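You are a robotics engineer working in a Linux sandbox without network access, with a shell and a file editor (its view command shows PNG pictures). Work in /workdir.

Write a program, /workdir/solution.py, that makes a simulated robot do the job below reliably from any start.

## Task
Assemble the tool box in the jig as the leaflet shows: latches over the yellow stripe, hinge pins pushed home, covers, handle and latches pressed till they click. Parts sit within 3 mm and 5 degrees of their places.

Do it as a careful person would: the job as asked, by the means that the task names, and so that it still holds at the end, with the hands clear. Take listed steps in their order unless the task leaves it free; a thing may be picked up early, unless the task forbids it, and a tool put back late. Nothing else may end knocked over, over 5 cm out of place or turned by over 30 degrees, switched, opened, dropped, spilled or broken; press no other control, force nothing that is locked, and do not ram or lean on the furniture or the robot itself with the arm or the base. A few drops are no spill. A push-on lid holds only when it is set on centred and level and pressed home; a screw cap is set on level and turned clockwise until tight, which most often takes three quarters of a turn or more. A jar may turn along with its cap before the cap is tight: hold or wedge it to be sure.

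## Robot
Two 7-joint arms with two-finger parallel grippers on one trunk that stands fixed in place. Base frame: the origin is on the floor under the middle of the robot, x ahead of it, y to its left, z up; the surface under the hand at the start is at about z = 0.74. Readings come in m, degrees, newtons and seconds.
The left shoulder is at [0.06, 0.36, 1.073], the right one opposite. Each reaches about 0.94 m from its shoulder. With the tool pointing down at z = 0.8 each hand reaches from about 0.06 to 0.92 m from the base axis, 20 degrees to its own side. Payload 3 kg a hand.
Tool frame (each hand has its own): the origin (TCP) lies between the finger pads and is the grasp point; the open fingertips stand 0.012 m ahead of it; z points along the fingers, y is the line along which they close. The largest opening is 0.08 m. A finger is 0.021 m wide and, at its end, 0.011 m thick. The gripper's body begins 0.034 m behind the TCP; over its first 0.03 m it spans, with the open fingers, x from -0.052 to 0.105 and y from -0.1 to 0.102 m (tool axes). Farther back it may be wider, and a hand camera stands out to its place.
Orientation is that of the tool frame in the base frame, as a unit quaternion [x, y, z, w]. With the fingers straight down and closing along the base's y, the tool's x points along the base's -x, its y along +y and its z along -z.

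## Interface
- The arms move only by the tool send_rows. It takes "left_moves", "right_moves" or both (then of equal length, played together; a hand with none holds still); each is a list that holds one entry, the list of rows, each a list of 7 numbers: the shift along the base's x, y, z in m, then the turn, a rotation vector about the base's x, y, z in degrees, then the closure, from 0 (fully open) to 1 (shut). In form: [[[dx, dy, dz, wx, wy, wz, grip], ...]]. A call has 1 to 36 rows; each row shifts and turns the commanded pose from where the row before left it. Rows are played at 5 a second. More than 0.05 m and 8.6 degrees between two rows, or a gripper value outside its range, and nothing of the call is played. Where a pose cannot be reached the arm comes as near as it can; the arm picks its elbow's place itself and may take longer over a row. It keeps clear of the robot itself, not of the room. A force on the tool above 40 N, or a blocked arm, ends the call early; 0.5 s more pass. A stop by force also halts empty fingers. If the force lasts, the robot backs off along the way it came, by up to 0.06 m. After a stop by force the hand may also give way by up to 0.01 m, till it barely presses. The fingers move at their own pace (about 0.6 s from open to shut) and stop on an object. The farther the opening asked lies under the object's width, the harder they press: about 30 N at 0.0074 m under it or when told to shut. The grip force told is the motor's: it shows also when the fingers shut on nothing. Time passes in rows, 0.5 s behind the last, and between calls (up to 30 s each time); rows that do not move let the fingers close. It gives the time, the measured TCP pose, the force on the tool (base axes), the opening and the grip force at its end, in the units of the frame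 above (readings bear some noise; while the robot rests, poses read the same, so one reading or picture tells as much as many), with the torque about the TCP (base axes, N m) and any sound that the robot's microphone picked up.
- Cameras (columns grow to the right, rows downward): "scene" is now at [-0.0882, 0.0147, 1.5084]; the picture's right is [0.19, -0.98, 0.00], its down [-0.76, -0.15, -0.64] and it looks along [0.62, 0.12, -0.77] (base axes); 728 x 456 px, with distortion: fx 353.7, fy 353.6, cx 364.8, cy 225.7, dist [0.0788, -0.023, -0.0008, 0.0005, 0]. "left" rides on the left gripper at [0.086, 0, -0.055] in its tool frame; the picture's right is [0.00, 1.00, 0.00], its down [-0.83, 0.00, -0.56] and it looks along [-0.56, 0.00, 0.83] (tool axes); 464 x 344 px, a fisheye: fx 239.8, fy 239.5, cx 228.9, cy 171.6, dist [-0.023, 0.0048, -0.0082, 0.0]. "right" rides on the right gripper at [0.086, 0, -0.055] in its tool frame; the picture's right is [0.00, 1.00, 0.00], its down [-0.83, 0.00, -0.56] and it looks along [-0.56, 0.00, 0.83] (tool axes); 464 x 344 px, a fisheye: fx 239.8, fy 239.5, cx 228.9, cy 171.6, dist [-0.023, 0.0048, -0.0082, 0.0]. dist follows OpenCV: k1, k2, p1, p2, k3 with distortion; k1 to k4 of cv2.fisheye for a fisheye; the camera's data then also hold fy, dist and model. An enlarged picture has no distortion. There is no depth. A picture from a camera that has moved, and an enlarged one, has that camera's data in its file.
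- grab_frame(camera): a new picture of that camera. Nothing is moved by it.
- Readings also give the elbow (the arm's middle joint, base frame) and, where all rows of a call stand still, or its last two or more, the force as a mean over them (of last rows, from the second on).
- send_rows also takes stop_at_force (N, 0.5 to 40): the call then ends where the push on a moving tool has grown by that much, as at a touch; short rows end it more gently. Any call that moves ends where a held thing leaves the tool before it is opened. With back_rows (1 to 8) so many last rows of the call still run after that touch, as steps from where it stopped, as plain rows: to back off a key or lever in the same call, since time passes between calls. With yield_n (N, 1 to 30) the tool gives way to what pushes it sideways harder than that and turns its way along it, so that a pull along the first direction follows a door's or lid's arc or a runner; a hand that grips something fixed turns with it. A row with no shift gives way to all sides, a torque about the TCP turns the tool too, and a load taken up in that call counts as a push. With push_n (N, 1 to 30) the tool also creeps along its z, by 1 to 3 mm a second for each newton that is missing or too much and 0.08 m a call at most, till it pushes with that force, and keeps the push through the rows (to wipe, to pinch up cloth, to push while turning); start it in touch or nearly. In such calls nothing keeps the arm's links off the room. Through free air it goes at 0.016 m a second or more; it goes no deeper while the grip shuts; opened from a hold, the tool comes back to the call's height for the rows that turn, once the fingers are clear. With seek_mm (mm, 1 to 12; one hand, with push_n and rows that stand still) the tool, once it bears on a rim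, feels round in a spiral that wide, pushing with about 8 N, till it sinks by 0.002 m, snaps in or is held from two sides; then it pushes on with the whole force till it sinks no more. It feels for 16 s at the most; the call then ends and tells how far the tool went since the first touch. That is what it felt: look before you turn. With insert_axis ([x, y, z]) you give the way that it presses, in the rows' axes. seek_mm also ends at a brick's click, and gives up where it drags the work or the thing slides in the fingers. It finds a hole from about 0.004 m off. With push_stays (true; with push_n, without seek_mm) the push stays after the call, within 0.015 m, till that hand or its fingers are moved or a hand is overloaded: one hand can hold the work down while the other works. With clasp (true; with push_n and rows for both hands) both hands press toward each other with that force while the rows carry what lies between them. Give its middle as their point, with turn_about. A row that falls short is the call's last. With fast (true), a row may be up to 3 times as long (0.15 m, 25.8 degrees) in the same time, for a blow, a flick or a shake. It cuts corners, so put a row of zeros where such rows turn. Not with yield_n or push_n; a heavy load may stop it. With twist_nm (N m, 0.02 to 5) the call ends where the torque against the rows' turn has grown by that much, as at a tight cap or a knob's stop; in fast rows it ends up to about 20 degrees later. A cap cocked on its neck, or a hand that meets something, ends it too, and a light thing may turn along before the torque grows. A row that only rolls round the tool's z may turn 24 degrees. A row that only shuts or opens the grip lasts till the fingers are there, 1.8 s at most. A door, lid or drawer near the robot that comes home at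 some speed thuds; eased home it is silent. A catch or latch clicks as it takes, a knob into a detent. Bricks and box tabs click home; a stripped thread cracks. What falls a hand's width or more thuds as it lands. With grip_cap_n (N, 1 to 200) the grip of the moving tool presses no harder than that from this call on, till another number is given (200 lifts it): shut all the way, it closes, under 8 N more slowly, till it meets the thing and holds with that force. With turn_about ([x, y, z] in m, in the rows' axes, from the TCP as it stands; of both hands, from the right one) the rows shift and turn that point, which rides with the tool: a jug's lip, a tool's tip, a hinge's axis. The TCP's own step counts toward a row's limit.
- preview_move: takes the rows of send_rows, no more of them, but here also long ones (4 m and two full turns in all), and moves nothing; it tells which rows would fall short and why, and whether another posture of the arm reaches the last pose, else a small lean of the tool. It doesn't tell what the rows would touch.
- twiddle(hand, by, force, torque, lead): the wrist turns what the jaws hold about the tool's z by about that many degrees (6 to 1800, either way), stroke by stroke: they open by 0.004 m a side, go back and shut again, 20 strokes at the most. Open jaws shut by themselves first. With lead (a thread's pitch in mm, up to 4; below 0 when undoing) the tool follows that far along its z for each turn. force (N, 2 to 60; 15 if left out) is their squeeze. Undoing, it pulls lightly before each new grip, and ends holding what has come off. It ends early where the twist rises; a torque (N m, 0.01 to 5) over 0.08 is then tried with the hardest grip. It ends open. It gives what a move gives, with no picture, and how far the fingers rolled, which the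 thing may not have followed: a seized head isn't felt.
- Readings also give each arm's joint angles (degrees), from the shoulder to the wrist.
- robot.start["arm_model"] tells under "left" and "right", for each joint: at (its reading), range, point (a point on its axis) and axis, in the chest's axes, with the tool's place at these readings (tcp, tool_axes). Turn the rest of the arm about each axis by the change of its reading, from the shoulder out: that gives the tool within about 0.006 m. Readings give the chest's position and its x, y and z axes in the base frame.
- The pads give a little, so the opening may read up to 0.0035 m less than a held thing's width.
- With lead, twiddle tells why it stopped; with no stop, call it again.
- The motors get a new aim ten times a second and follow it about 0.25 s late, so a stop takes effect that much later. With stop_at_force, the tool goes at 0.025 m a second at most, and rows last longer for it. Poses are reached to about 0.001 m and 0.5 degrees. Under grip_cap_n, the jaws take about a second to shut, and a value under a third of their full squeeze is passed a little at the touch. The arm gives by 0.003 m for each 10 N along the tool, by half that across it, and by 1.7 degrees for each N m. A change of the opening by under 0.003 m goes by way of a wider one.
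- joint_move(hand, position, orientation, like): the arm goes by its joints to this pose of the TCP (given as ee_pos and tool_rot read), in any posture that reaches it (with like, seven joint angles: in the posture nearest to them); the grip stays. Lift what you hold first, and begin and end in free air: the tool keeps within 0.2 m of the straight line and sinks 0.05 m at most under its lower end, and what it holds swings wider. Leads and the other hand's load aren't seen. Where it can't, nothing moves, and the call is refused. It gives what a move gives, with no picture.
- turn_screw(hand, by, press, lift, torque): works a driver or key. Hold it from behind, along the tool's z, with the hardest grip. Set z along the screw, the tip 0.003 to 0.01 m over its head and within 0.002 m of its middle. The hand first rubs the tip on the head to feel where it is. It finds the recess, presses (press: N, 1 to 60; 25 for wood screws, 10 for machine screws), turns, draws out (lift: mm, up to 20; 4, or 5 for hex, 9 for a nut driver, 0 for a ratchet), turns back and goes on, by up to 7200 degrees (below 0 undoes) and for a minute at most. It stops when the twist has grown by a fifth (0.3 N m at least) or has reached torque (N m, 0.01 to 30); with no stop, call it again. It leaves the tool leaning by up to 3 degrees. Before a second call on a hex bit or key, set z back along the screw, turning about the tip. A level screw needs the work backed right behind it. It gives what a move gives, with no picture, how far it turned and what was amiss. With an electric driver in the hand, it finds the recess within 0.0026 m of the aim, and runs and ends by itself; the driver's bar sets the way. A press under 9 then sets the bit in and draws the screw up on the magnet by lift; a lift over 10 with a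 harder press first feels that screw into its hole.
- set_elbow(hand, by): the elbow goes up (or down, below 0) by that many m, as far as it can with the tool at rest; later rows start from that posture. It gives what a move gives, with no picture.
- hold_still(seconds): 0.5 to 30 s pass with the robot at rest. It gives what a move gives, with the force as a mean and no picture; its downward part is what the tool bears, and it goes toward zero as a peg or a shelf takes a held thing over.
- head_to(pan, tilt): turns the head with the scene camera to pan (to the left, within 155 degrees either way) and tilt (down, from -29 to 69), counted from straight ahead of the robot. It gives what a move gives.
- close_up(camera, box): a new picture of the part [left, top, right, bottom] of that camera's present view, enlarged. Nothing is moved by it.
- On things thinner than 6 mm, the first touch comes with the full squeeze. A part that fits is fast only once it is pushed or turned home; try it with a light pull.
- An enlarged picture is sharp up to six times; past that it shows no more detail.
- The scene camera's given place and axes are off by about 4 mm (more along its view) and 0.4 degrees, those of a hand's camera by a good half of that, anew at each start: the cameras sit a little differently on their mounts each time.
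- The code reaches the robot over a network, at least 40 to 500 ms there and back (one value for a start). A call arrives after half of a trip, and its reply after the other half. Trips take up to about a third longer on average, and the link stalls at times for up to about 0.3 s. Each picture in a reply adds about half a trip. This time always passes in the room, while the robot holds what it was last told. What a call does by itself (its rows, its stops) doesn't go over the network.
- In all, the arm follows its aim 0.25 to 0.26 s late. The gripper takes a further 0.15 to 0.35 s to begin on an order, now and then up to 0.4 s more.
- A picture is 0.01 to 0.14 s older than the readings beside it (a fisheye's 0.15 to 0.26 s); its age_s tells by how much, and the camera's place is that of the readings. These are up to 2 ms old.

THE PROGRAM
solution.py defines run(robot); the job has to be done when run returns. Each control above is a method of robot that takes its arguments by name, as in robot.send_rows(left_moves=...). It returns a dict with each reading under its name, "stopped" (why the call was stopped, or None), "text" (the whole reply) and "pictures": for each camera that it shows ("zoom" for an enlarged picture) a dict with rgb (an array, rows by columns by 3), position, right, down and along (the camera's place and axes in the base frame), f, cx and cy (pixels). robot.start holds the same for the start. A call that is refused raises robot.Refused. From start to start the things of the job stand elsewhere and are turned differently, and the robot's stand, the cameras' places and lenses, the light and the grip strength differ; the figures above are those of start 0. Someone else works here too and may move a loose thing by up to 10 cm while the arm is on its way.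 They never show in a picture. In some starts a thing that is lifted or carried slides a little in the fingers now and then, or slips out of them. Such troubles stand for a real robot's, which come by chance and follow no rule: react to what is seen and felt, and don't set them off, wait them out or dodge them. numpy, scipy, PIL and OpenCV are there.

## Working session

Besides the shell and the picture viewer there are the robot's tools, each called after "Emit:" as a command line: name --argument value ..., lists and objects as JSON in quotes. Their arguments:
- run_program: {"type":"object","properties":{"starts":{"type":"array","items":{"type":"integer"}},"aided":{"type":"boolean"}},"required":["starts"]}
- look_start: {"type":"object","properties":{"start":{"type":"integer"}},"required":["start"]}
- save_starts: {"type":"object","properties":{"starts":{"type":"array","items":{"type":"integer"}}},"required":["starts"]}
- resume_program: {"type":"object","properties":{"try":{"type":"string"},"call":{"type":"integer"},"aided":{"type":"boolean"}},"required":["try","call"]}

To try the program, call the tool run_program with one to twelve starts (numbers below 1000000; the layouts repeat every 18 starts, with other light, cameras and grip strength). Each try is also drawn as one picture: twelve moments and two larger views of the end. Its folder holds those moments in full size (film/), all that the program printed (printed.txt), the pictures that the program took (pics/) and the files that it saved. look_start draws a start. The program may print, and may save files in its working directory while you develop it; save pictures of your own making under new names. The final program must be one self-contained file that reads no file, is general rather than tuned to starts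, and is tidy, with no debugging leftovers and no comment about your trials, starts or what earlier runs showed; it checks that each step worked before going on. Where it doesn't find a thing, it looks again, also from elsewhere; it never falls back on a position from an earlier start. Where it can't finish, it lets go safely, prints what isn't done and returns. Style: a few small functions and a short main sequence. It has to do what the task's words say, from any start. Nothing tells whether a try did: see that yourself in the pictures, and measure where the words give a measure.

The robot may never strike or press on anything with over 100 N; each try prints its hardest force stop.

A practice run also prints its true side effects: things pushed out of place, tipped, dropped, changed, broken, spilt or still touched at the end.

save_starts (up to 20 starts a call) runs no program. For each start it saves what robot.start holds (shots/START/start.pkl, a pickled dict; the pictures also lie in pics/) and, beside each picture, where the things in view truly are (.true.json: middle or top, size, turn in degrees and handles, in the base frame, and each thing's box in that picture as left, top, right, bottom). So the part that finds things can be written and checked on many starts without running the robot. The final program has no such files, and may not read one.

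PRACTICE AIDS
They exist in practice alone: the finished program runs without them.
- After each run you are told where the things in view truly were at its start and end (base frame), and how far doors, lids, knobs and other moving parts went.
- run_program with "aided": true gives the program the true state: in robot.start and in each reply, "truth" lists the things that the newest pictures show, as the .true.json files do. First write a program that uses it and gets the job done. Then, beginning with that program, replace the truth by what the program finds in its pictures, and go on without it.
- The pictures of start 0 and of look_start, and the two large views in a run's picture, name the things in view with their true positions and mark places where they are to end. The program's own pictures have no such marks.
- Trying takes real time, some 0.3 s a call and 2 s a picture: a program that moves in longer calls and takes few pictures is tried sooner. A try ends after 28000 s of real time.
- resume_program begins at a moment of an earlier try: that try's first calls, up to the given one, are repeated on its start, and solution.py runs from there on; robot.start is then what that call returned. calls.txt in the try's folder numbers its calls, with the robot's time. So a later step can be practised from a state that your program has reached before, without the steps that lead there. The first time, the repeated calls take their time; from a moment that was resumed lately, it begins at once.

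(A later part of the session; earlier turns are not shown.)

```bash
cd /workdir; cat src/c_fit.py src/d_motion.py
```

```text
# ---------------------------------------------------------------- fitting models to pictures

HUES = {"red": (2, 10), "orange": (20, 9), "yellow": (48, 19), "lime": (79, 11), "green": (100, 11), "blue": (221, 20)}


def ramp(values, none, full):
    return np.clip((values - none) / (full - none), 0, 1)


class View:
    """An enlarged picture with its camera's pose; for a hand's camera also the tool's pose and the opening."""

    def __init__(self, picture, pose, tool=None, opening=None, zoom=1.0):
        self.pose, self.tool, self.opening = pose, tool, opening
        self.f, self.centre = zoom * picture["f"], np.array([picture["cx"], picture["cy"]])
        self.rgb = cv2.GaussianBlur(np.asarray(picture["rgb"], np.float32), (0, 0), 0.6)
        self.size = np.array(self.rgb.shape[1::-1])
        self.maps = {}

    def shrunk(self, by):
        small = copy(self)
        small.size, small.f, small.centre, small.maps = self.size // by, self.f / by, (self.centre + 0.5) / by - 0.5, {}
        small.rgb = cv2.resize(self.rgb, small.size, interpolation=cv2.INTER_AREA)
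        return small

    def pixels(self, points):
        local = place_of(inv(self.pose), points)
        return self.centre + self.f * local[..., :2] / np.maximum(local[..., 2:], 1.0)

    def ground(self, pixel, z):
        """The point at height z that is seen at this pixel."""
        ray = self.pose[:3, :3] @ np.r_[(np.asarray(pixel) - self.centre) / self.f, 1]
        return self.pose[:3, 3] + ray * (z - self.pose[2, 3]) / min(ray[2], -1e-3)

    def likeness(self, colour):
        """For each pixel, how much it looks like that colour, from 0 to 1."""
        if colour not in self.maps:
            hue, saturation, value = cv2.split(cv2.cvtColor(self.rgb / 255, cv2.COLOR_RGB2HSV))
            plain = ramp(saturation, 0.5, 0.35)
            table = np.percentile(value, 70)
            if colour == "dark":
                like = plain * ramp(value, 0.7 * table, 0.5 * table)
            elif colour == "pale":
                like = plain * ramp(value, 0.75 * table + 0.25, 0.5 * table + 0.5)
            else:
                middle, spread = HUES[colour]
                like = ramp(np.abs(wrap(hue - middle)), 1.5 * spread, 0.5 * spread)
                like *= ramp(saturation, 0.2, 0.45) * ramp(value, 0.08, 0.18)
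            self.maps[colour] = like.astype(np.float32)
        return self.maps[colour]


def hand_in(view):
    """The fingers that hide a part of a hand camera's view."""
    return [] if view.tool is None else [(hand_as_seen(round(view.opening)), view.tool)]


def sample(image, pixels):
    pixels = pixels.astype(np.float32)
    return cv2.remap(image, pixels[..., 0], pixels[..., 1], cv2.INTER_LINEAR, borderMode=cv2.BORDER_REPLICATE)


class Edges:
    """A model's edges as they should appear in a view, and the picture's contrast across each of them."""

    def __init__(self, view, model, pose, others, reach):
        eye = place_of(inv(pose), view.pose[:3, 3])
        chosen, kind = model.seen_from(eye)
        local, out, _ = model.edge_points(eye, chosen)
        points = place_of(pose, local)
        pixels = view.pixels(points)
        along = view.pixels(place_of(pose, local + model.marks[chosen, 3:6])) - pixels
        outward = view.pixels(place_of(pose, local + out)) - pixels
        keep = ((pixels > 3) & (pixels < view.size - 4)).all(1)
        keep &= np.linalg.norm(along, axis=1) > 0.25 * np.linalg.norm(outward, axis=1)
        for other, at in others:
            back = inv(at) @ pose
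            sight, aside = unit(eye - model.middle), place_of(inv(back), other.middle) - model.middle
            for side in (-1, 1) if np.linalg.norm(np.cross(sight, aside)) < model.radius + other.radius else ():
                near = place_of(back, local + side * out + 2.5 * unit(eye - local))
                keep &= ~other.crossed(near, place_of(back, eye))
        self.view, self.chosen, self.kind = view, chosen[keep], kind[keep]
        self.points, self.pixels, along = points[keep], pixels[keep], unit(along[keep])
        self.normals = np.c_[along[:, 1], -along[:, 0]]
        self.normals *= np.sign(np.sum(self.normals * outward[keep], 1))[:, None]
        self.weights = np.array([0.15, 0.3, 1.0])[self.kind]
        self.scale = view.f / np.linalg.norm(eye - model.middle)
        self.half = int(np.clip(reach * self.scale, 5, 90))
        self.contrast = self.read_contrast(model.colour, along) if keep.any() else np.zeros((0, 2 * self.half + 1))

    def read_contrast(self, colour, along):
        steps = np.arange(-self.half - 3, self.half + 4)[None, :, None]
        lines = self.pixels[:, None] + steps * self.normals[:, None]
        rgb = np.mean([sample(self.view.rgb, lines + k * along[:, None]) for k in (-1.5, 0, 1.5)], 0)
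        jump = np.linalg.norm(rgb[:, 4:-2] - rgb[:, 2:-4], axis=2) / np.sqrt(rgb[:, 3:-3].mean(2) / 128 + 0.1)
        contrast = jump / (jump + 30)
        if colour:
            like = sample(self.view.likeness(colour), lines)
            drop = np.clip(2 * (like[:, :-6] - like[:, 6:]), -0.5, 1)
            contrast *= np.where(self.kind[:, None] == 2, 0.45 + 0.55 * drop, 1)
        return contrast

    def slopes(self, frame):
        """How many pixels each edge moves for a unit nudge of the model in this frame."""
        moves = [frame @ nudge(0.1 * axis) @ inv(frame) for axis in np.eye(6)]
        return np.stack([self.moved(place_of(move, self.points)) / 0.1 for move in moves], 1)

    def moved(self, points):
        return np.sum((self.view.pixels(points) - self.pixels) * self.normals, 1)

    def peaks(self, blur):
        """For each edge the offset of the contrast peak nearest to it, and that peak's height."""
        c, offsets = self.contrast, np.arange(1 - self.half, self.half)
        tops = np.where((c[:, 1:-1] >= c[:, :-2]) & (c[:, 1:-1] > c[:, 2:]), c[:, 1:-1], 0)
        best = np.argmax(tops ** 2 * np.exp(-0.5 * (offsets / blur) ** 2), 1)
        left, top, right = (c[np.arange(len(c)), best + k] for k in range(3))
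        fine = np.clip(0.5 * (left - right) / np.minimum(left - 2 * top + right, -1e-6), -0.5, 0.5)
        return offsets[best] + fine, tops[np.arange(len(c)), best]

    def trust(self, blur):
        """The peaks' offsets, and their weights for a least-squares step."""
        offsets, heights = self.peaks(blur)
        return offsets, self.weights * np.clip(heights / 0.3, 0, 1) ** 2 / (1 + (2 * offsets / blur) ** 2) ** 2

    def matched(self):
        offsets, heights = self.peaks(2.0)
        return (np.abs(offsets) < max(1.3, 0.5 * self.scale)) & (heights > 0.14)


def best_nudge(edge_sets, frame, spread):
    """Searches the nudges within the spread for the one that lays the edges on most contrast."""
    rng = np.random.default_rng(0)
    slopes = [e.slopes(frame) for e in edge_sets]
    tries = rng.normal(size=(2500, 6)) * spread
    for narrow in (0.3, 0.15, 0.07, 0.03):
        score = -0.002 * np.sum((tries / spread) ** 2, 1)
        for e, slope in zip(edge_sets, slopes):
            blur = max(0.8, 0.5 * narrow * np.median(np.linalg.norm(slope * spread, axis=1)))
            soft = cv2.dilate(e.contrast, np.ones((1, 2 * int(blur) + 1), np.uint8))
            soft = cv2.GaussianBlur(soft, (0, 1), blur)
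            columns = np.clip(np.rint(slope @ tries.T).astype(int) + e.half, 0, 2 * e.half)
            score += e.weights @ np.take_along_axis(soft, columns, 1) / e.weights.sum()
        best = tries[np.argsort(-score)[:20]]
        tries = np.vstack([best, np.repeat(best, 40, 0) + rng.normal(size=(800, 6)) * spread * narrow])
    return best[0]


def shown(edge_sets, outer):
    """The share of the outer or the inner edges that the pictures show; less if those of one direction are missing."""
    matched, whole, found = [np.zeros(4)], 1e-6 * np.eye(3), 1e-6 * np.eye(3)
    for e in edge_sets:
        chosen = (e.kind == 2) == outer
        normals = e.normals[chosen] @ e.view.pose[:3, :2].T
        matched.append(e.matched()[chosen])
        whole, found = whole + normals.T @ normals, found + normals.T @ (normals * matched[-1][:, None])
    weakest = np.linalg.eigvals(np.linalg.solve(whole, found)).real.min() if outer else 1
    return min(np.concatenate(matched).mean(), weakest + 0.2)


# A thing counts as seen when a fit shows this share of its outline.
SEEN = 0.4
Fit = namedtuple("Fit", "pose outline inner")


def fit(model, pose, views, spread, others=(), frame=None):
    """Fits a model that lies within about the spread (along and about the frame's axes) of this pose.

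    Gives the pose, and the shares of the outline and of the inner edges that the pictures show there."""
    spread = np.maximum(spread, 1e-3)
    frame = pose @ shift(*model.middle) if frame is None else frame
    total, reach = np.zeros(6), 2.5 * (spread[:3].max() + np.radians(spread[3:].max()) * model.radius)

    def edges_at(reach):
        at = frame @ nudge(total) @ inv(frame) @ pose
        found = [Edges(v, model, at, [*others, *hand_in(v)], reach) for v in views]
        return at, [e for e in found if len(e.kind) >= 6]

    for narrow in (1.0, 0.35):
        at, edge_sets = edges_at(reach * narrow)
        if edge_sets and reach * narrow > 1.5:
            total += best_nudge(edge_sets, frame @ shift(*total[:3]), spread * narrow)
    for blur in (3.0, 2.0, 1.5, 1.5):
        at, edge_sets = edges_at(2.0)
        normal, pull = np.diag(spread ** -2.0), -total / spread ** 2
        for e in edge_sets:
            slope, (offsets, weights) = e.slopes(frame @ shift(*total[:3])), e.trust(blur * max(1, e.scale / 4))
            weights = weights / max(1, (e.scale / 3) ** 2)
            normal, pull = normal + slope.T @ (slope * weights[:, None]), pull + slope.T @ (offsets * weights)
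        total += np.linalg.solve(normal, pull)
    at, edge_sets = edges_at(2.0)
    return Fit(at, shown(edge_sets, True), shown(edge_sets, False))


# ---------------------------------------------------------------- arms

DOWN = turn(y=180)
# Each joint's axis and the link that follows it, from the shoulder out.
LINKS = ((Z, shift()), (Y, shift()), (Z, shift(82.5, 0, 316)), (Y, shift(-82.5, 0, 384)), (Z, shift()), (Y, shift(-88)),
         (Z, shift(z=207)))
UPPER_ARM, FOREARM, UPPER_ARM_SKEW, FOREARM_SKEW, WRIST_OFFSET, WRIST_TO_TCP = 326.6, 392.8, 14.63, 12.13, 88.0, 207.0


def tool_pose(position, spin=0.0, lean=(0.0, 0.0)):
    """The tool points down with its camera toward the robot, is spun about z and then leant about x and y."""
    return shift(*position) @ turn(*lean) @ turn(z=spin) @ DOWN


def dot(a, b):
    return np.sum(a * b, -1, keepdims=True)


def angle_about(axis, start, end):
    return np.degrees(np.arctan2(dot(np.cross(start, end), axis), dot(start, end)))


def corner_angle(side, other, opposite):
    return np.degrees(np.arccos(np.clip((side ** 2 + other ** 2 - opposite ** 2) / (2 * side * other), -1, 1)))


def straight(start, goal, step):
    """Poses along the straight line to the goal, no more than a step and seven degrees apart."""
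    move, swivel = goal[:3, 3] - start[:3, 3], six_of(goal @ inv(start))[3:]
    count = int(max(np.linalg.norm(move) / step, np.linalg.norm(swivel) / 7)) + 1
    return [shift(*start[:3, 3] + k * move) @ turn(*k * swivel) @ shift(*-start[:3, 3]) @ start
            for k in np.arange(1, count + 1) / count]


def camera_pose(picture):
    pose = shift(*1000 * np.asarray(picture["position"]))
    pose[:3, :3] = Rotation.from_matrix(np.c_[picture["right"], picture["down"], picture["along"]]).as_matrix()
    return pose


def box_round(lens, camera, points, least):
    """The box of a camera's picture that holds these points."""
    local = place_of(inv(camera), points)
    spread = np.linalg.norm(local[:, :2], axis=1, keepdims=True) + 1e-9
    angle = np.minimum(np.arctan2(spread, local[:, 2:]), 1.2)
    fisheye = lens.get("model") == "fisheye"
    pixels = (lens["cx"], lens["cy"]) + lens["f"] * local[:, :2] / spread * (angle if fisheye else np.tan(angle))
    size = np.array(np.shape(lens["rgb"])[1::-1])
    if fisheye:
        pixels = np.clip(pixels, size * (0.16, 0), size * (0.84, 0.88))
    low, high = np.clip(pixels.min(0), 0, size), np.clip(pixels.max(0), 0, size)
    half = np.maximum((high - low) / 2 + 4, least / 2)
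    middle = np.clip((low + high) / 2, np.minimum(half, size / 2), size - np.minimum(half, size / 2))
    return [int(v) for v in np.r_[np.maximum(middle - half, 0), np.minimum(middle + half, size)]]


class Trouble(Exception):
    """Something is not as it should be; the step is taken up again after a new look."""


class Arm:
    """One arm with its hand and camera.

    aim: the commanded pose; load: the part held; gripped: the grip it was taken with; hold: its pose in the tool;
    misses: the poses at which something has gone wrong."""

    def __init__(self, robot, name):
        self.robot, self.name, self.reply = robot, name, robot.start
        self.shoulder = 1000 * (np.array(robot.start["chest position"]) + robot.start["arm_model"][name]["point"][0])
        self.side = np.sign(self.shoulder[1])
        self.mirror = np.array([-self.side, 1] * 4)[:7]
        self.lens = robot.start["pictures"][name]
        self.mount = inv(self.tool) @ camera_pose(self.lens)
        self.aim, self.asked, self.zoom = self.tool, self.opening, 1.0
        self.load, self.gripped, self.hold, self.clicked, self.misses = None, None, None, False, []
        self.home = tool_pose((380, self.side * 540, 1130), self.side * 20)

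    @property
    def tool(self):
        pose = shift(*1000 * np.array(self.reply[self.name + "_ee_pos"]))
        pose[:3, :3] = Rotation.from_quat(self.reply[self.name + "_tool_rot"]).as_matrix()
        return pose

    @property
    def opening(self):
        return 1000 * self.reply[self.name + "_width"]

    @property
    def force(self):
        return np.array(self.reply[self.name + "_force"])

    def forward(self, joints):
        pose = shift(*self.shoulder)
        for angle, (axis, link) in zip(joints * self.mirror, LINKS):
            pose = pose @ turn(*angle * axis) @ link
        return pose

    def posture(self, tools):
        """The joint angles that reach these poses with the elbow right over the arm, and the wrist's place."""
        along = tools[..., :3, 2]
        pivot = tools[..., :3, 3] - WRIST_TO_TCP * along - self.shoulder
        forearm = ahead = unit(pivot * (1, 1, 0))
        for _ in range(10):
            hinge = unit(np.cross(forearm, along) + 1e-4 * np.cross(Z, ahead))
            hinge = np.where((dot(forearm, along) > 0.9) & (dot(hinge, np.cross(Z, ahead)) < 0), -hinge, hinge)
            wrist = pivot - WRIST_OFFSET * np.cross(along, hinge)
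            stretch, ahead = np.sqrt(dot(wrist, wrist)), unit(wrist * (1, 1, 0))
            slope = np.degrees(np.arccos(wrist[..., 2:] / stretch))
            upper = slope - corner_angle(UPPER_ARM, stretch, FOREARM) - UPPER_ARM_SKEW
            lower = slope + corner_angle(FOREARM, stretch, UPPER_ARM) + FOREARM_SKEW
            forearm = unit(forearm / 2 + ahead * np.sin(np.radians(lower)) + Z * np.cos(np.radians(lower)))
        joints = np.concatenate([angle_about(Z, X, ahead), upper, 0 * upper, lower - upper,
                                 angle_about(forearm, np.cross(Z, ahead), hinge), angle_about(hinge, forearm, along),
                                 angle_about(along, hinge, tools[..., :3, 1])], -1) * self.mirror
        joints[..., 6] = wrap(joints[..., 6] + 45) - 45
        return joints, wrist

    def strain(self, tools):
        """A cost that grows near a miss and toward the arm's limits, and is endless beyond them."""
        joints, wrist = self.posture(tools)
        stretch, reach = np.linalg.norm(wrist, axis=-1), np.linalg.norm(wrist[..., :2], axis=-1)
        twist, bend, roll = np.abs(joints[..., 4]), joints[..., 5], np.abs(joints[..., 6] + 45)
        from_trunk = np.linalg.norm((wrist + self.shoulder)[..., :2], axis=-1)
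        excess = np.array([(stretch - 630) / 25, (340 - reach) / 30, (40 - bend).clip(max=28) / 12,
                           (twist - 50) / 20, (roll - 110) / 20, (300 - from_trunk) / 30])
        within = (stretch < 705) & (reach > 255) & (bend > -15) & (twist < np.clip(2.4 * bend, 20, 110)) & (roll < 150)
        shunned = sum(8 * np.exp(8 * (np.sum(tools[..., :3, :3] * miss[:3, :3], (-1, -2)) - 3))
                      * (np.linalg.norm(tools[..., :3, 3] - miss[:3, 3], axis=-1) < 80) for miss in self.misses)
        return np.where(within, np.sum(excess.clip(0) ** 2, 0) + shunned, np.inf)

    def arc(self, start, goal):
        """The poses that the tool passes when all joints turn evenly from the one pose to the other."""
        first, last = self.posture(np.array([start, goal]))[0]
        return [self.forward(joints) for joints in np.linspace(first, last, int(np.abs(last - first).max() / 6) + 3)]

    def arrived(self, reply, poses):
        """Takes in the reply to a move through these poses; false if it was stopped or fell short."""
        self.reply, self.aim = reply, poses[-1]
        self.clicked |= "heard: snap" in reply["text"]
        short = reply["stopped"] or max(apart(self.aim, self.tool)) > 12 or "out of reach" in reply["text"]
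        if short:
            way, nearest = unit((poses[-1] - poses[0])[:3, 3]), min(poses, key=lambda pose: sum(apart(pose, self.tool)))
            along = shift(*way * (way @ (self.tool - nearest)[:3, 3])) @ nearest
            self.aim = along if max(apart(along, self.tool)) < 2 else self.tool
        if self.load and (self.opening < 0.8 or "left the tool" in (reply["stopped"] or "")):
            part, self.load = self.load, None
            part.pose, part.lost = self.tool @ self.hold, True
            raise Trouble("the %s has slipped out of the fingers" % part.kind.name)
        return not short

    def play(self, poses, **options):
        """Sends the rows that lead through these poses."""
        poses, closure = np.array([self.aim, *poses]), float(np.clip(1 - self.asked / 80, 0, 1))
        steps = np.diff(np.round(poses[:, :3, 3], 1), axis=0) / 1000
        rows = [[*map(float, step), *map(float, six_of(after @ inv(before))[3:]), closure]
                for step, before, after in zip(steps, poses, poses[1:])]
        return self.arrived(self.robot.send_rows(**{self.name + "_moves": [rows]}, **options), poses)

    def go(self, *goals, step=45.0, rest=0, **options):
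        """Goes straight through the goals, then rests for so many rows; false if it was stopped."""
        poses = [self.aim]
        for goal in goals:
            poses += straight(poses[-1], goal, step)
        poses = poses[1:] + rest * poses[-1:]
        return all(self.play(poses[first:first + 36], **options) for first in range(0, len(poses), 36))

    def swing(self, goal):
        """Goes to the goal by the joints, which also brings the elbow back over the arm."""
        try:
            reply = self.robot.joint_move(hand=self.name, position=list(goal[:3, 3] / 1000), like=list(self.posture(goal)[0]),
                                          orientation=list(Rotation.from_matrix(goal[:3, :3]).as_quat()))
        except self.robot.Refused:
            return self.go(*self.arc(self.aim, goal)[1:-1], goal)
        return self.arrived(reply, [self.aim, goal])

    def settle(self, goal, within=1.0):
        """Goes slowly to the goal, and takes out what friction and the load leave between it and the tool."""
        for _ in range(4):
            self.go(goal, step=5)
            error = six_of(inv(self.aim) @ self.tool)
            self.aim = self.aim @ nudge(0.35 * error)
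            if np.abs(error).max() < within:
                break

    def grip(self, opening):
        self.asked = opening
        self.play([self.aim])

    def look(self, points):
        """An enlarged picture of these points, taken at rest."""
        camera = self.tool @ self.mount
        picture = self.robot.close_up(camera=self.name, box=box_round(self.lens, camera, points, 80))
        return View(picture["pictures"]["zoom"], camera, self.tool, self.opening, self.zoom)
```

```bash
cd /workdir; cat src/e_find.py src/f_kinds.py
```

```text
# ---------------------------------------------------------------- finding things


def silhouette(view, placed, corner=(0, 0), size=None):
    """The pixels that these models, each at its pose, cover in a window of the view."""
    mask = np.zeros((view.size if size is None else size)[::-1], np.uint8)
    for model, pose in placed:
        for solid in model.solids:
            pixels = np.clip(view.pixels(place_of(pose, solid.corners)) - corner, -4000, 4000)
            cv2.fillConvexPoly(mask, cv2.convexHull(np.rint(4 * pixels).astype(np.int32)), 1, shift=2)
    return mask


def grown(mask, by):
    return cv2.dilate(mask, cv2.getStructuringElement(cv2.MORPH_ELLIPSE, (2 * by + 1, 2 * by + 1)))


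def upright_frame(model, pose):
    """A frame along the base's axes in the middle of the model."""
    return shift(*place_of(pose, model.middle))


class Evidence:
    """Where a view shows a model's colour that no known thing explains."""

    def __init__(self, view, model, known):
        self.view, self.model = view, model
        like = view.likeness(model.colour)
        own = grown(silhouette(view, [(m, p) for m, p in known if m.colour == model.colour]), 2)
        hidden = silhouette(view, [(m, p) for m, p in known + hand_in(view) if m not in (PLATE, STRIPE)])
        self.free = like * (1 - own)
        self.inside = np.where(hidden | own, self.free, 2 * like - 1)

    def density(self, distance):
        """How much of the colour lies together round each pixel, and within how many pixels."""
        radius = max(2, int(0.6 * np.median(self.model.half) * self.view.f / distance))
        return cv2.blur(cv2.blur(self.free, (radius + 1,) * 2), (radius + 1,) * 2), radius

    def spots(self, count, height, allowed):
        """Points at that height where most of the colour lies together."""
        dense, radius = self.density(np.linalg.norm(self.view.ground(self.view.size / 2, height) - self.view.pose[:3, 3]))
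        spots = []
        while len(spots) < count and dense.max() > 0.1:
            at = cv2.minMaxLoc(dense)[3]
            cv2.circle(dense, at, 3 * radius, 0, -1)
            spots += [spot for spot in [self.view.ground(at, height)] if allowed(spot)]
        return spots

    def slide(self, pose, reach):
        """Slides the silhouette over the picture by up to reach; gives the best score and the pose for it."""
        view = self.view
        pixels, middle = view.pixels(place_of(pose, self.model.corners)), place_of(pose, self.model.middle)
        reach = int(reach * view.f / np.linalg.norm(middle - view.pose[:3, 3]))
        corner = np.floor(pixels.min(0)).astype(int) - 5
        size = np.minimum(np.ceil(pixels.max(0)).astype(int) + 6 - corner, view.size)
        mask = silhouette(view, [(self.model, pose)], corner, size)
        move = np.float32([[1, 0, reach - corner[0]], [0, 1, reach - corner[1]]])
        scores = sum(cv2.matchTemplate(cv2.warpAffine(image, move, size + 2 * reach), np.float32(shape), cv2.TM_CCORR)
                     for image, shape in ((self.inside, mask), (-self.free, grown(mask, 4) - grown(mask, 1))))
        _, best, _, at = cv2.minMaxLoc(scores)
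        there = view.ground(view.pixels(middle) + at - reach, middle[2])
        return best / max(mask.sum(), 1), shift(*there - middle) @ pose

    def guesses(self, rests, count, allowed):
        """Scores and poses, the best first, for the model resting in one of these ways."""
        found = []
        for spot in self.spots(count, place_of(rests[0], self.model.middle)[2], allowed):
            for rest in rests:
                middle = place_of(rest, self.model.middle)
                there = self.view.ground(self.view.pixels(spot), middle[2])
                found.append(self.slide(shift(*there - middle) @ rest, 0.6 * self.model.radius))
        return sorted((g for g in found if allowed(place_of(g[1], self.model.middle))), key=lambda g: -g[0])


def resting(model, rotations, span=360, height=TABLE_Z):
    """The model on the table in each of these ways, at every tenth degree of that span."""
    poses = [shift(z=height - place_of(rotation, model.corners)[:, 2].min()) @ rotation for rotation in rotations]
    return [turn(z=yaw) @ pose for pose in poses for yaw in range(0, span, 10)]


def find_jig(view):
    """The jig's rough pose: a long, narrow yellow patch with the red blocks beside it."""
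    blocks, found = Evidence(view, JIG, []), [(0.0, None)]
    for contour in cv2.findContours(np.uint8(view.likeness("yellow") > 0.4), cv2.RETR_LIST, cv2.CHAIN_APPROX_NONE)[0]:
        points = np.float32([view.ground(pixel, TABLE_Z + 12)[:2] for pixel in contour[:, 0]])
        middle, (length, width), angle = cv2.minAreaRect(points)
        if 50 < max(length, width) < 230 and min(length, width) < 30:
            for yaw, off in product((0, 180), (-4, 0, 4)):
                pose = shift(*middle, TABLE_Z + 12) @ turn(z=angle + 90 * (width > length) + yaw + off)
                found.append(blocks.slide(pose @ shift(y=-STRIPE.middle[1]), 80))
    return max(found, key=lambda guess: guess[0])[1]


def sharpest(views, model, pose):
    """The view that shows the model there largest, of those that show it whole."""
    def worth(view):
        pixels = view.pixels(place_of(pose, model.points))
        return np.mean(((pixels > 0) & (pixels < view.size)).all(1)) ** 4 * view.f
    return max(views, key=worth)


def refit(model, pose, views, known, spread=3.0):
    """Fits a model that rests near this pose. Its size in the picture may be off; its height is kept."""
    view = sharpest(views, model, pose)
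    found = fit(model, pose, [view], (spread, spread, 3, 0.2, 0.2, 4), known, upright_frame(model, pose))
    middle = place_of(found.pose, model.middle)
    level = view.ground(view.pixels(middle), place_of(pose, model.middle)[2])
    return found._replace(pose=shift(*level - middle) @ found.pose)


def find(model, rests, views, known, allowed, least=0.6):
    """The best pose for the model in the first view, checked by its edges; None if it isn't there."""
    guesses, tried, best = Evidence(views[0], model, known).guesses(rests, 8, allowed), [], (least, None)
    for score, pose in guesses:
        gaps = [apart(pose, other, model.middle) for other in tried]
        if len(tried) < 6 and score > max(0, guesses[0][0] - 0.3) and all(far > 20 or angle > 35 for far, angle in gaps):
            tried.append(pose)
            found = refit(model, pose, views, known, max(3.0, model.radius / 25))
            best = max(best, (found.outline + found.inner + 0.3 * score, found.pose), key=lambda pair: pair[0])
    return best[1]


def scan(model, pose, view, known, moves):
    """For a thing with no colour of its own: the pose, of those so moved, that lays its edges on most contrast."""
    edges, seen = Edges(view, model, pose, [], 2), 1 - grown(silhouette(view, known), 2)
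    pixels = view.pixels(edges.points + moves[:, None])
    jump = np.linalg.norm(sample(view.rgb, pixels + edges.normals) - sample(view.rgb, pixels - edges.normals), axis=2)
    scores = np.where(sample(seen, pixels), jump / (jump + 20), 0.25) @ np.sqrt(edges.weights)
    return shift(*moves[np.argmax(scores)]) @ pose


def gatherings(model, views, known, around, reach):
    """Points in space near this one where two or more views show the model's colour, the likeliest first."""
    steps = np.arange(-reach, reach, 5)
    grid = np.array(list(product(around[0] + steps, around[1] + steps, TABLE_Z + np.arange(3, 140, 6))))
    levels = []
    for view in views:
        dense, _ = Evidence(view, model, known).density(np.linalg.norm(around - view.pose[:3, 3]))
        columns, rows = np.int32(np.clip(view.pixels(grid) + 1.5, 0, view.size + 1)).T
        levels.append(np.pad(dense, 1)[rows, columns])
    levels = np.sort(levels, 0)
    level, found = levels[-2] + 0.5 * levels[0], []
    while len(found) < 2 and level.max() > 0.25:
        near = np.linalg.norm(grid - grid[np.argmax(level)], axis=1) < model.radius + 25
        found.append(grid[near & (level > 0.75 * level.max())].mean(0))
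        level[near] = 0
    return found


def attitudes(twins, fine):
    """Turns that lay a part on each of its six sides; if fine, also those between. Twins count once."""
    ups = []
    for up in DIRECTIONS:
        if (fine or np.abs(up).max() > 0.99) and all(up @ twin[:3, :3] @ other < 0.98 for twin in twins for other in ups):
            ups.append(up)
    tilts = [turn(*Rotation.align_vectors([Z, unit(Y + X)], [up, unit(Y + X)], [1, 1e-6])[0].as_rotvec(degrees=True)) for up in ups]
    return [turn(z=yaw) @ tilt for tilt in tilts for yaw in range(0, 360, 20)]


def overlay(evidence, pose, reach):
    """Slides the silhouette in every view; gives the mean score, and the pose on which the views agree best."""
    model, normal, pull, scores = evidence[0].model, 1e-3 * np.eye(3), np.zeros(3), []
    middle, moves = place_of(pose, model.middle), []
    for each in evidence:
        score, slid = each.slide(pose, reach)
        sight = unit(place_of(slid, model.middle) - each.view.pose[:3, 3])
        across = np.eye(3) - np.outer(sight, sight)
        scores.append(score)
        moves.append((across, (slid - pose)[:3, 3]))
        normal, pull = normal + max(score, 0.05) * across, pull + max(score, 0.05) * across @ moves[-1][1]
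    move = np.linalg.solve(normal, pull)
    discord = np.mean([np.linalg.norm(across @ (own - move)) for across, own in moves]) / model.radius
    return np.mean(scores) - discord, shift(*move) @ pose


def distinct(kind, scored, count):
    """The best few poses, of which no two are much alike."""
    kept = []
    for _, pose in sorted(scored, key=lambda pair: -pair[0]):
        turns = np.array([pose @ twin for twin in kind.twins])[:, :3, :3]
        if len(kept) < count and all(np.sum(turns * other[:3, :3], (1, 2)).max() < 2.9 for other in kept):
            kept.append(pose)
    return kept


def likely_poses(kind, views, known, point, fine):
    """Poses round this point in which the part's silhouette covers its colour in all views."""
    evidence, paint, rng = [Evidence(view.shrunk(4), kind.paint, known) for view in views], kind.paint, np.random.default_rng(0)
    scored = [overlay(evidence, shift(*point) @ attitude @ shift(*-paint.middle), 0.6 * paint.radius + 5)
              for attitude in attitudes(kind.twins, fine)]
    poses = distinct(kind, scored, 20 if fine or paint is not kind.model else 10)
    for spread in (9, 4) * fine:
        poses = [max((overlay(evidence, pose @ shift(*paint.middle) @ turn(*rng.normal(size=3) * spread * (k > 0))
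                              @ shift(*-paint.middle), 0.25 * paint.radius) for k in range(20)), key=lambda pair: pair[0])[1]
                 for pose in poses]
    return poses


def levelled(model, pose):
    """The pose laid exactly flat on the table if it nearly is."""
    middle, up = place_of(pose, model.middle), np.round(pose[2, :3])
    flat = shift(*middle) @ turn(*np.degrees(np.cross(pose[:3, :3] @ up, Z))) @ shift(*-middle) @ pose
    flat = shift(z=TABLE_Z - place_of(flat, model.corners)[:, 2].min()) @ flat
    return flat if np.abs(place_of(flat, model.corners) - place_of(pose, model.corners)).max() < 1.8 else pose


def judged(model, pose, views, known, spreads):
    """Fits the model freely near this pose; gives a score and the pose."""
    for far, angle in spreads:
        found = fit(model, pose, views, (far,) * 3 + (angle,) * 3, known)
        pose = found.pose
    return found.outline + 0.6 * found.inner, levelled(model, pose)


def unsupported(model, pose, known):
    """By how much the model would float there, or reach into something."""
    return abs(min(clearance(model, pose, known), place_of(pose, model.corners)[:, 2].min() - TABLE_Z))


def examine(kind, views, known, point, expected):
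    """The pose of a part that lies anyhow near this point, perhaps at one of the expected poses; None if it isn't there."""
    model = kind.model
    scored = [(0.0, None)] + [judged(model, pose, views, known, [(2.5, 3)]) for pose in expected
                              if np.linalg.norm(place_of(pose, model.middle) - point) < model.radius + 20]
    for fine in (False, True):
        for guess in likely_poses(kind, views, known, point, fine) if max(score for score, _ in scored) < 1.05 else ():
            score, pose = judged(model, guess, views, known, [(3, 7), (1.5, 3)])
            scored.append((score - 0.05 * max(0, unsupported(model, pose, known) - 2), pose))
    score, pose = max(scored, key=lambda pair: pair[0])
    return pose if score > 0.55 else None


# ---------------------------------------------------------------- the parts, their grips and their places

UPRIGHT = np.eye(4)
ONE_WAY, TWO_WAYS = (UPRIGHT,), (UPRIGHT, turn(z=180))
TILTS, STEEP_TILTS = (0, -12, 12, -24, 24, -36, 36), (0, -16, 16, -32, 32, -46, 46)


class Grip:
    """The tool's pose in the part's frame, the part's width there, and a cost for how unsure the grip is."""

    def __init__(self, tool, width, cost):
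        self.tool, self.width, self.cost = tool, width, cost


def pinches(tips, across, way, width, cost=0.0, tilts=TILTS):
    """Grips that close across one axis and reach along the way as far as one of these tips."""
    found = []
    for tip, side, tilt in product(tips, SIDES, tilts):
        tool = shift(*(np.array(tip) - way * 10.5 * np.sin(np.radians(abs(tilt)))))
        tool[:3, :3] = np.c_[np.cross(side * across, way), side * across, way]
        found.append(Grip(tool @ turn(y=tilt) @ shift(z=-12), width, cost + (tilt / 25) ** 2))
    return found


def spare_grips(*faces):
    """Grips for a part that has fallen over or lies in a corner."""
    return [grip for face in faces for grip in pinches(*face, 8, STEEP_TILTS)]


def wall_grips(z):
    """Grips on the walls of the body or the lid; those near the middle keep it level best."""
    return [grip for s in SIDES for grip in (
        pinches([(0, s * 63.5, z)], Y, -Z, 2.5) + pinches([(x, s * 63.5, z) for x in both(25)], Y, -Z, 2.5, 2)
        + pinches([(s * 128.5, y, z) for y in (-30, 0, 30)], X, -Z, 2.5, 12))]


def edge_grips(corner, width, cost, tilts):
    """Grips from above or aslant from behind, with the fingers' foremost edge at this point."""
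    return [Grip(shift(*corner) @ turn(y=-tilt) @ shift(-10.5, 0, 12) @ turn(z=spin) @ DOWN, width,
                 cost + (tilt / 25) ** 2 + spin / 180) for tilt in tilts for spin in (0, 180)]


def four_ways(model):
    return [shift(*model.middle) @ half_turn @ shift(*-model.middle) for half_turn in (*TWO_WAYS, turn(x=180), turn(y=180))]


def presses(point):
    """Ways for the shut fingers to bear down on this point."""
    return [grip for across in (X, Y) for grip in pinches([point], across, -Z, 0, tilts=TILTS[:5])]


class Kind:
    """What is known of a kind of part.

    twins: the turns that leave it as it was; rests: the ways it may be laid on the table; way: the direction in which
    it goes in; lead: how far before its place it begins to enter; short: how far before its place the fingers let go;
    pushes: the ways in which the shut fingers push it home; paint: the piece of it that has its colour."""

    def __init__(self, name, model, grips, twins, lead, rests=ONE_WAY, way=-Z, short=0.0, pushes=(), paint=None):
        self.name, self.model, self.all_grips, self.twins, self.rests = name, model, grips, twins, rests
        self.lead, self.way, self.short, self.pushes, self.paint = lead, way, short, pushes, paint or model
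        self.clicks = bool(pushes) and not short

    @cached_property
    def grips(self):
        """The grips in which nothing but the finger pads comes near the part."""
        return [grip for grip in self.all_grips
                if clearance(hand_model(round(grip.width + 6)), grip.tool, [(self.model, UPRIGHT)], 2) > 0.4]


CUP_GRIPS = pinches([(0, 0, 41)], X, -Z, 2.5, tilts=TILTS + (-46, 46)) + spare_grips(
    ([(18, 0, 22)], Y, -X, 57), ([(0, 0, 20)], Y, Z, 57), ([(0, 10, 20)], X, -Y, 72.5))
COVER_GRIPS = pinches([(0, 0, 9.5)], X, -Z, 11.6) + spare_grips(
    ([(0, 0, 9), (0, 40, 9)], X, Z, 59), ([(0, 45, 1.5)], X, -Z, 59), ([(0, 50, 3.9)], Z, -Y, 7.8), ([(17, 42, 3.9)], Z, -X, 7.8))
HOLDER_GRIPS = pinches([(0, 0, 5)], X, -Z, 22) + spare_grips(
    ([(0, 34, 3)], X, -Z, 22), ([(0, 0, 7), (0, 34, 7), (0, -34, 7)], Z, -X, 14), ([(0, 30, 7)], X, -Y, 22))
DIVIDER_GRIPS = pinches([(0, 0, 39)], X, -Z, 3) + spare_grips(
    ([(0, y, 41) for y in both(25)], X, -Z, 3), ([(0, 45, 28)], X, -Y, 3),
    ([(x, y, 28) for x in (-0.7, -7) for y in (0, 38)], Z, -X, 56))
PIN_GRIPS = edge_grips((-1.5, 0, -6), 11, 0, (12, 24, 36)) + edge_grips((-2.5, 0, -4), 11, 6, (0,)) + edge_grips((0, 0, -4), 11, 8, (-15, -30))
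HANDLE_GRIPS = pinches([(0, 0, 32)], Y, -Z, 21.2) + pinches([(0, 0, 38)], Y, -Z, 21.2, 2) + spare_grips(
    ([(44, 0, 33)], Y, -Z, 22), ([(45, -6, 15), (-45, -6, 15)], X, -Y, 20), ([(45, 0, 18)], Y, Z, 22), ([(36, 0, 20)], Y, -X, 22))
LATCH_GRIPS = pinches([(0, 1.85, -11)], Y, -Z, 3.7) + pinches([(0, 1.2, -29)], X, -Y, 40) + spare_grips(
    ([(0, 1.2, -46)], X, -Y, 40), ([(0, 9, -35)], X, Y, 40), ([(0, 1.85, -47)], Y, Z, 3.7), ([(0, 5, -23.3)], Z, -Y, 12.7),
    *(([(s * 5, 1.85, -47)], Y, -s * X, 3.7) for s in SIDES))
DRAGS = edge_grips((0, 0, 0), 0, 0, (10, 27, 44))

KINDS = {kind.name: kind for kind in (
    Kind("body", BODY, wall_grips(48), ONE_WAY, 22),
    Kind("lid", LID, wall_grips(13) + pinches([(s * 72.3, t * 30, 13) for s, t in CORNERS], X, -Z, 2.6, 5), ONE_WAY, 24),
    *(Kind(colour + " cup", CUPS[colour], CUP_GRIPS, TWO_WAYS, 68) for colour in CUPS),
    Kind("cover", COVER, COVER_GRIPS, TWO_WAYS, 10, pushes=presses((0, 0, 21))),
    Kind("holder", HOLDER, HOLDER_GRIPS, four_ways(HOLDER), 28, short=7, pushes=presses((0, 0, 14))),
    Kind("divider", DIVIDER, DIVIDER_GRIPS, four_ways(DIVIDER), 68, rests=()),
    Kind("pin", PIN, PIN_GRIPS, [turn(x=roll) for roll in range(0, 360, 10)], 43, rests=(turn(y=4.8),), way=X, short=6,
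         pushes=edge_grips((-12, 0, -1), 0, 0, (0, 12, 24, 36)), paint=PIN_HEAD),
    Kind("handle", HANDLE, HANDLE_GRIPS, TWO_WAYS, 16, pushes=presses((0, 0, 49))),
    Kind("latch", LATCH, LATCH_GRIPS, ONE_WAY, 45, rests=(turn(x=90),), pushes=presses((0, 1.85, 0))))}

LID_SEAT = shift(z=64.3)
# The leaflet's steps: the kind of part, what it goes into, and its pose there.
STEPS = [("body", "jig", UPRIGHT),
         *(("divider", "body", shift(s * 43, 0, 4)) for s in SIDES),
         *((("yellow" if s < 0 else "red") + " cup", "body", shift(s * 87, -t * 31, 4)) for s, t in CORNERS),
         ("lid", "body", LID_SEAT),
         *(("pin", "body", shift(s * 125, 74.2, 80.8) @ turn(z=90 + s * 90)) for s in SIDES),
         *(("holder", "lid", shift(s * 100.8, 0, 9.3)) for s in SIDES),
         *(("cover", "lid", shift(s * 100.6, 0, 27)) for s in SIDES),
         ("handle", "lid", shift(z=10.3)),
         *(("latch", "lid", shift(s * 75.25, -79.7, 46.7)) for s in SIDES)]
```

```bash
cd /workdir; cat src/g_bench.py
```

```text
# ---------------------------------------------------------------- the bench: what lies where, and moving over it


class Thing:
    """A part (with its kind) or a fixture (without). A part is loose until it sits in the box, lost until it is seen."""

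    def __init__(self, model, pose, kind=None):
        self.model, self.pose, self.kind, self.loose, self.lost = model, pose, kind, kind is not None, False
        self.times_moved = 0

    @property
    def corners(self):
        return place_of(self.pose, self.model.corners)

    @property
    def middle(self):
        return place_of(self.pose, self.model.middle)


class Bench:
    def __init__(self, robot):
        self.robot, self.things, self.named = robot, [], {}
        self.arms = [Arm(robot, "left"), Arm(robot, "right")]
        self.head, self.head_fix = robot.start["pictures"]["scene"], np.eye(4)
        self.extent = self.handled = self.place = None

    def add(self, model, pose, kind=None):
        self.things.append(Thing(model, pose, kind))
        return self.things[-1]

    def around(self, *left_out):
        """Models and poses of all things but these, the lost ones and those in the hands."""
        left_out += tuple(arm.load for arm in self.arms)
        return [(thing.model, thing.pose) for thing in self.things if thing not in left_out and not thing.lost]

    def other(self, arm):
        return self.arms[1 - self.arms.index(arm)]

    def of_kind(self, kind):
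        return [thing for thing in self.things if thing.kind is kind]

    def loose(self):
        return [thing for thing in self.things if thing.loose and not thing.lost]

    def floor(self):
        """The height above which a hand and its load pass over all parts."""
        return max([TABLE_Z + 105] + [thing.corners[:, 2].max() + 20 for thing in self.things if thing.kind and not thing.lost
                                      and thing not in [arm.load for arm in self.arms]])

    def square(self, pose=UPRIGHT):
        """A pose on the table at that place, square to the jig."""
        return shift(*pose[:2, 3], TABLE_Z) @ turn(z=yaw_of(self.named["jig"].pose))

    def on_table(self, point):
        x, y, _ = place_of(inv(self.named["jig"].pose), point)
        return abs(x) < 650 and -310 < y < 290

    def within_spread(self, point):
        """Whether the point lies among the places at which the things were first found."""
        at = place_of(inv(self.named["jig"].pose), point)[:2]
        return (self.extent[0] < at).all() and (at < self.extent[1]).all()


def cheapest(options, default=None):
    return min(options, key=lambda option: option[0], default=default)


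def shapes(arm, tool):
    """The models and poses of a hand and its load, were the tool there."""
    hand = [(hand_model(round(max(arm.asked, arm.opening))), tool)]
    return hand + ([(arm.load.model, tool @ arm.hold)] if arm.load else [])


def lowest(placed):
    return min(place_of(pose, model.corners)[:, 2].min() for model, pose in placed)


def raised(arm, tool, floor):
    return shift(z=max(0, floor - lowest(shapes(arm, tool)))) @ tool


def way_to(bench, arm, goal):
    """Poses between which the arm can swing: up, across and to above the goal, over all parts and clear of the leaflet."""
    def room(tools):
        return min(min(lowest(shapes(arm, tool)) - floor + 30, *(clearance(*shape, leaflet, 25) for shape in shapes(arm, tool)))
                   for tool in tools)
    leaflet = [(model, pose) for model, pose in bench.around() if model is LEAFLET]
    floor = bench.floor()
    start, end = raised(arm, arm.aim, floor), raised(arm, goal, floor)
    arc, enough, routes = arm.arc(start, end), room([start, end]) - 3, []
    middle = arc[len(arc) // 2]
    if np.linalg.norm((middle - (start + end) / 2)[:3, 3]) < 150 and room(arc) > enough:
        return [start, end]
    for back, up in ((0, 25), (50, 50), (100, 80), (160, 110), (220, 160)):
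        via = shift(-back, 0, up) @ middle
        routes.append((min(enough, room(arm.arc(start, via) + arm.arc(via, end))), [start, via, end]))
    return max(routes, key=lambda route: route[0])[1]


def travel(bench, arm, goal):
    """Takes a hand and its load to the goal."""
    far, angle = apart(arm.aim, goal)
    start, *stops = way_to(bench, arm, goal) if far > 25 or angle > 8 else [arm.aim]
    if not ((not stops or arm.go(start)) and all(arm.swing(stop) for stop in stops) and arm.go(goal, rest=2)):
        raise Trouble("the %s hand did not get where it was going" % arm.name)


def park(bench, *arms):
    for arm in arms:
        if apart(arm.tool, arm.home)[0] > 30:
            travel(bench, arm, arm.home)


def viewpoint(bench, arm, point, spin, distance):
    """A tool pose from which the hand's camera looks at the point, and a cost for it."""
    heading, poses = np.arctan2(*(point - arm.shoulder)[1::-1]), []
    for lean in range(-10, 50, 5):
        tool = tool_pose((0, 0, 0), np.degrees(heading) + spin, lean * np.array([np.sin(heading), -np.cos(heading)]))
        poses.append(shift(*point - place_of(tool @ arm.mount, (0, -0.2 * distance, distance))) @ tool)
    poses = np.array([raised(arm, tool, bench.floor()) for tool in poses])
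    costs = arm.strain(poses) + np.abs(np.arange(len(poses)) - 2) * 0.3
    for k in np.argsort(costs):
        if clearance(hand_model(80), poses[k], bench.around(), 20) >= 20:
            eye = place_of(poses[k], arm.mount[:3, 3])
            hidden = any(model.crossed(*place_of(inv(pose), [[point + 10 * Z], [eye]]))[0] for model, pose in bench.around())
            return costs[k] + 8 * hidden, poses[k]
    return np.inf, None


def study(bench, point, radius, distance):
    """Views of what lies round a point, from up to three sides, by the hand that gets there best."""
    options = []
    for arm in bench.arms:
        poses = [viewpoint(bench, arm, point, spin, distance) for spin in range(-120, 121, 30)]
        options += [(sum(min(cost, 40) for cost, _ in poses[k:k + 5:2]), arm, poses[k:k + 5:2]) for k in range(5)]
    _, arm, poses = cheapest(options)
    park(bench, bench.other(arm))
    views, arm.asked = [], 80
    for cost, tool in poses[::1 if apart(arm.tool, poses[0][1]) < apart(arm.tool, poses[-1][1]) else -1]:
        if cost < np.inf:
            travel(bench, arm, tool)
            views.append(arm.look(point + radius * np.vstack([np.eye(3), -np.eye(3)])))
    return views


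def head_views(bench):
    """With the arms out of the way: a view of all that is within reach, and three closer ones."""
    park(bench, *bench.arms)
    views = []
    for xs, ys in (((300, 1080), both(720)), ((300, 1050), (150, 720)), ((300, 900), both(300)), ((300, 1050), (-720, -150))):
        box = box_round(bench.head, camera_pose(bench.head), list(product(xs, ys, (TABLE_Z, TABLE_Z + 60))), 100)
        picture = bench.robot.close_up(camera="scene", box=box)["pictures"]["zoom"]
        views.append(View(picture, bench.head_fix @ camera_pose(picture)))
    return views


def calibrate(bench):
    """Fits the hand cameras' mounts and the jig's pose to views of the jig from several sides."""
    jig, shots = bench.named["jig"], []
    for arm in bench.arms:
        for spin, x, distance in ((-70, 0, 270), (0, -110, 190), (0, 110, 190), (70, 0, 270)):
            cost, tool = viewpoint(bench, arm, place_of(jig.pose, (x, -20, 0)), spin - 30 * arm.side, distance)
            if cost < np.inf:
                travel(bench, arm, tool)
                view = arm.look(jig.corners)
                found = fit(JIG, jig.pose, [view], (4, 4, 3, 0.5, 0.5, 1), bench.around(jig))
                shots.append((bench.arms.index(arm), Edges(view, JIG, found.pose, bench.around(jig) + hand_in(view), 2), found))
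        park(bench, arm)
    shots = [(k, edges, found.pose, *edges.trust(2.0)) for k, edges, found in shots if found.outline > 0.3]
    spread = np.array([3, 3, 3, 0.4, 0.4, 0.4, 0.005] * 2 + [10, 10, 0.2, 0.03, 0.03, 1])

    def misfit(values):
        errors = [values / spread]
        for k, edges, pose, offsets, weights in shots:
            view, own = edges.view, values[7 * k:7 * k + 7]
            seen = view.pose @ inv(view.pose @ nudge(own[:6])) @ jig.pose @ nudge(values[14:]) @ inv(pose)
            pixels = view.centre + (view.pixels(place_of(seen, edges.points)) - view.centre) * (1 + own[6])
            errors.append((np.sum((pixels - edges.pixels) * edges.normals, 1) - offsets) * np.sqrt(weights))
        return np.concatenate(errors)

    values = least_squares(misfit, np.zeros(20), x_scale=spread, loss="soft_l1").x
    for arm, own in zip(bench.arms, values[:14].reshape(2, 7)):
        arm.mount, arm.zoom = arm.mount @ nudge(own[:6]), arm.zoom * (1 + own[6])
    for thing in bench.things[:3]:
        thing.pose = thing.pose @ nudge(values[14:])


def find_station(bench, views):
    """Finds the jig and the leaflet, and brings all three cameras to agree on the jig."""
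    pose = find_jig(views[0])
    if pose is None:
        raise Trouble("the jig is not in sight")
    pose = refit(JIG, pose, views, []).pose
    seen = fit(JIG, pose, [sharpest(views, JIG, pose)], (4, 4, 8, 0.02, 0.02, 1)).pose
    pose = shift(*pose[:2, 3], TABLE_Z + 12) @ turn(z=yaw_of(pose))
    jig, _, _ = (bench.add(model, pose) for model in (JIG, PLATE, STRIPE))
    bench.named["jig"] = jig
    behind = Evidence(views[0], LEAFLET, []).guesses([bench.square()], 4, lambda at: 0 < place_of(inv(pose), at)[1] < 500)
    for _, guess in behind[:1]:
        bench.add(LEAFLET, fit(LEAFLET, guess, views[:1], (15, 15, 1, 0.3, 0.3, 4)).pose)
    calibrate(bench)
    bench.head_fix = jig.pose @ inv(seen)
    for view in views:
        view.pose = bench.head_fix @ view.pose


def find_pin_block(bench, views):
    """The dark block from which two red heads stand out, and the pins in it."""
    guesses = Evidence(views[0], PIN_BLOCK, bench.around()).guesses([bench.square()], 8, bench.on_table)
    fits = [refit(PIN_HEADS, pose, views, bench.around(), 4) for _, pose in guesses]
    redness = [Evidence(views[2], PIN_HEADS, bench.around()).slide(found.pose, 2)[0] + found.outline for found in fits]
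    if fits and max(redness) > 0.5:
        stand = bench.add(PIN_BLOCK, bench.square(fits[np.argmax(redness)].pose))
        for s in SIDES:
            bench.add(PIN, stand.pose @ shift(s * 22, -19, 25.8) @ turn(z=90), KINDS["pin"])


def find_rail(bench, views):
    """The grey rail, which stands in a row with the other stands."""
    for row in [pose for model, pose in bench.around() if model is PIN_BLOCK]:
        moves = np.array(list(product(range(-330, 331, 3), range(-50, 51), [0]))) @ row[:3, :3].T
        pose = scan(RAIL, row, views[2], bench.around(), moves)
        bench.add(RAIL, bench.square(refit(RAIL, pose, views, bench.around(), 2).pose))


def find_parts(bench, kind, views):
    """Adds the parts of this kind to the bench; those that the views don't show count as lost."""
    rests = resting(kind.model, kind.rests, 360 // min(2, len(kind.twins)))
    if kind.model is DIVIDER:
        rests += [shift(z=4) @ bench.square()]
    if kind.model is LATCH:
        rests += [shift(z=66.4) @ bench.square() @ twin for twin in TWO_WAYS]
    for _ in range(sum(name == kind.name for name, _, _ in STEPS) - len(bench.of_kind(kind))):
        pose = find(kind.model, rests, views, bench.around(), bench.on_table)
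        bench.add(kind.model, bench.square(bench.named["jig"].pose) if pose is None else pose, kind).lost = pose is None


def first_survey(bench, views):
    """Finds the parts and their stands, the large ones first."""
    for name in ("body", "lid", "yellow cup", "red cup", "cover", "holder", "divider", "handle"):
        find_parts(bench, KINDS[name], views)
    dividers = [thing.pose for thing in bench.loose() if thing.model is DIVIDER]
    if len(dividers) == 2:
        bench.add(RACK, bench.square(np.mean(dividers, 0)))
    find_pin_block(bench, views)
    find_rail(bench, views)
    find_parts(bench, KINDS["latch"], views)
    spread = place_of(inv(bench.named["jig"].pose), np.vstack([thing.corners for thing in bench.things]))[:, :2]
    bench.extent = np.array([spread.min(0), np.minimum(spread.max(0), (np.inf, 200))])


def places_to_look(bench, part, views):
    """Where the head sees the part's colour, where the part was, and then all over the table; the nearest first."""
    spots = Evidence(views[0], part.kind.paint, bench.around()).spots(3, TABLE_Z + 15, bench.on_table)
    grid = place_of(bench.named["jig"].pose, list(product(range(-480, 481, 240), (-160, 90), [0])))
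    points = [(np.linalg.norm((point - part.middle)[:2]) + extra, np.r_[point[:2], TABLE_Z + 20])
              for some, extra in ((spots, -130), ([part.middle], 0), (grid, 300)) for point in some]
    tried = []
    for _, point in sorted(points, key=lambda pair: pair[0]):
        if all(np.linalg.norm(point - other) > 100 for other in tried):
            tried.append(point)
            yield point


def refit_stands(bench):
    """Corrects the places of the rail and the pins' block from closer by."""
    stands = [thing for thing in bench.things if thing.model in (RAIL, PIN_BLOCK)]
    views = study(bench, np.mean([stand.middle for stand in stands], 0), 150, 300) if stands else []
    for stand in stands:
        found = fit(stand.model, stand.pose, views, (5, 3, 0.1, 0.05, 0.05, 0.5), bench.around(stand))
        if found.outline > SEEN:
            stand.pose = found.pose


def search(bench, part, views):
    """Looks for a lost part with the hands' cameras."""
    kind, expected = part.kind, [part.pose] + [bench.place] * (bench.place is not None)
    for around in places_to_look(bench, part, views):
        wide = study(bench, around, 130 + part.model.radius / 2, 300)
        for point in gatherings(kind.paint, wide, bench.around(), around, 180) if len(wide) > 1 else ():
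            close = study(bench, point, part.model.radius + 25, 190 + part.model.radius / 2)
            pose = examine(kind, close, bench.around(), point, expected) if close else None
            if pose is not None:
                part.pose, part.lost = pose, False
                return


def new_survey(bench, views):
    """Finds the parts that are lost, and those that the head no longer sees where they were."""
    for part in bench.loose():
        part.lost = Evidence(views[0], part.kind.paint, bench.around(part)).slide(part.pose, 6)[0] < -0.3
    for part in bench.things:
        if part.lost:
            search(bench, part, views)
```

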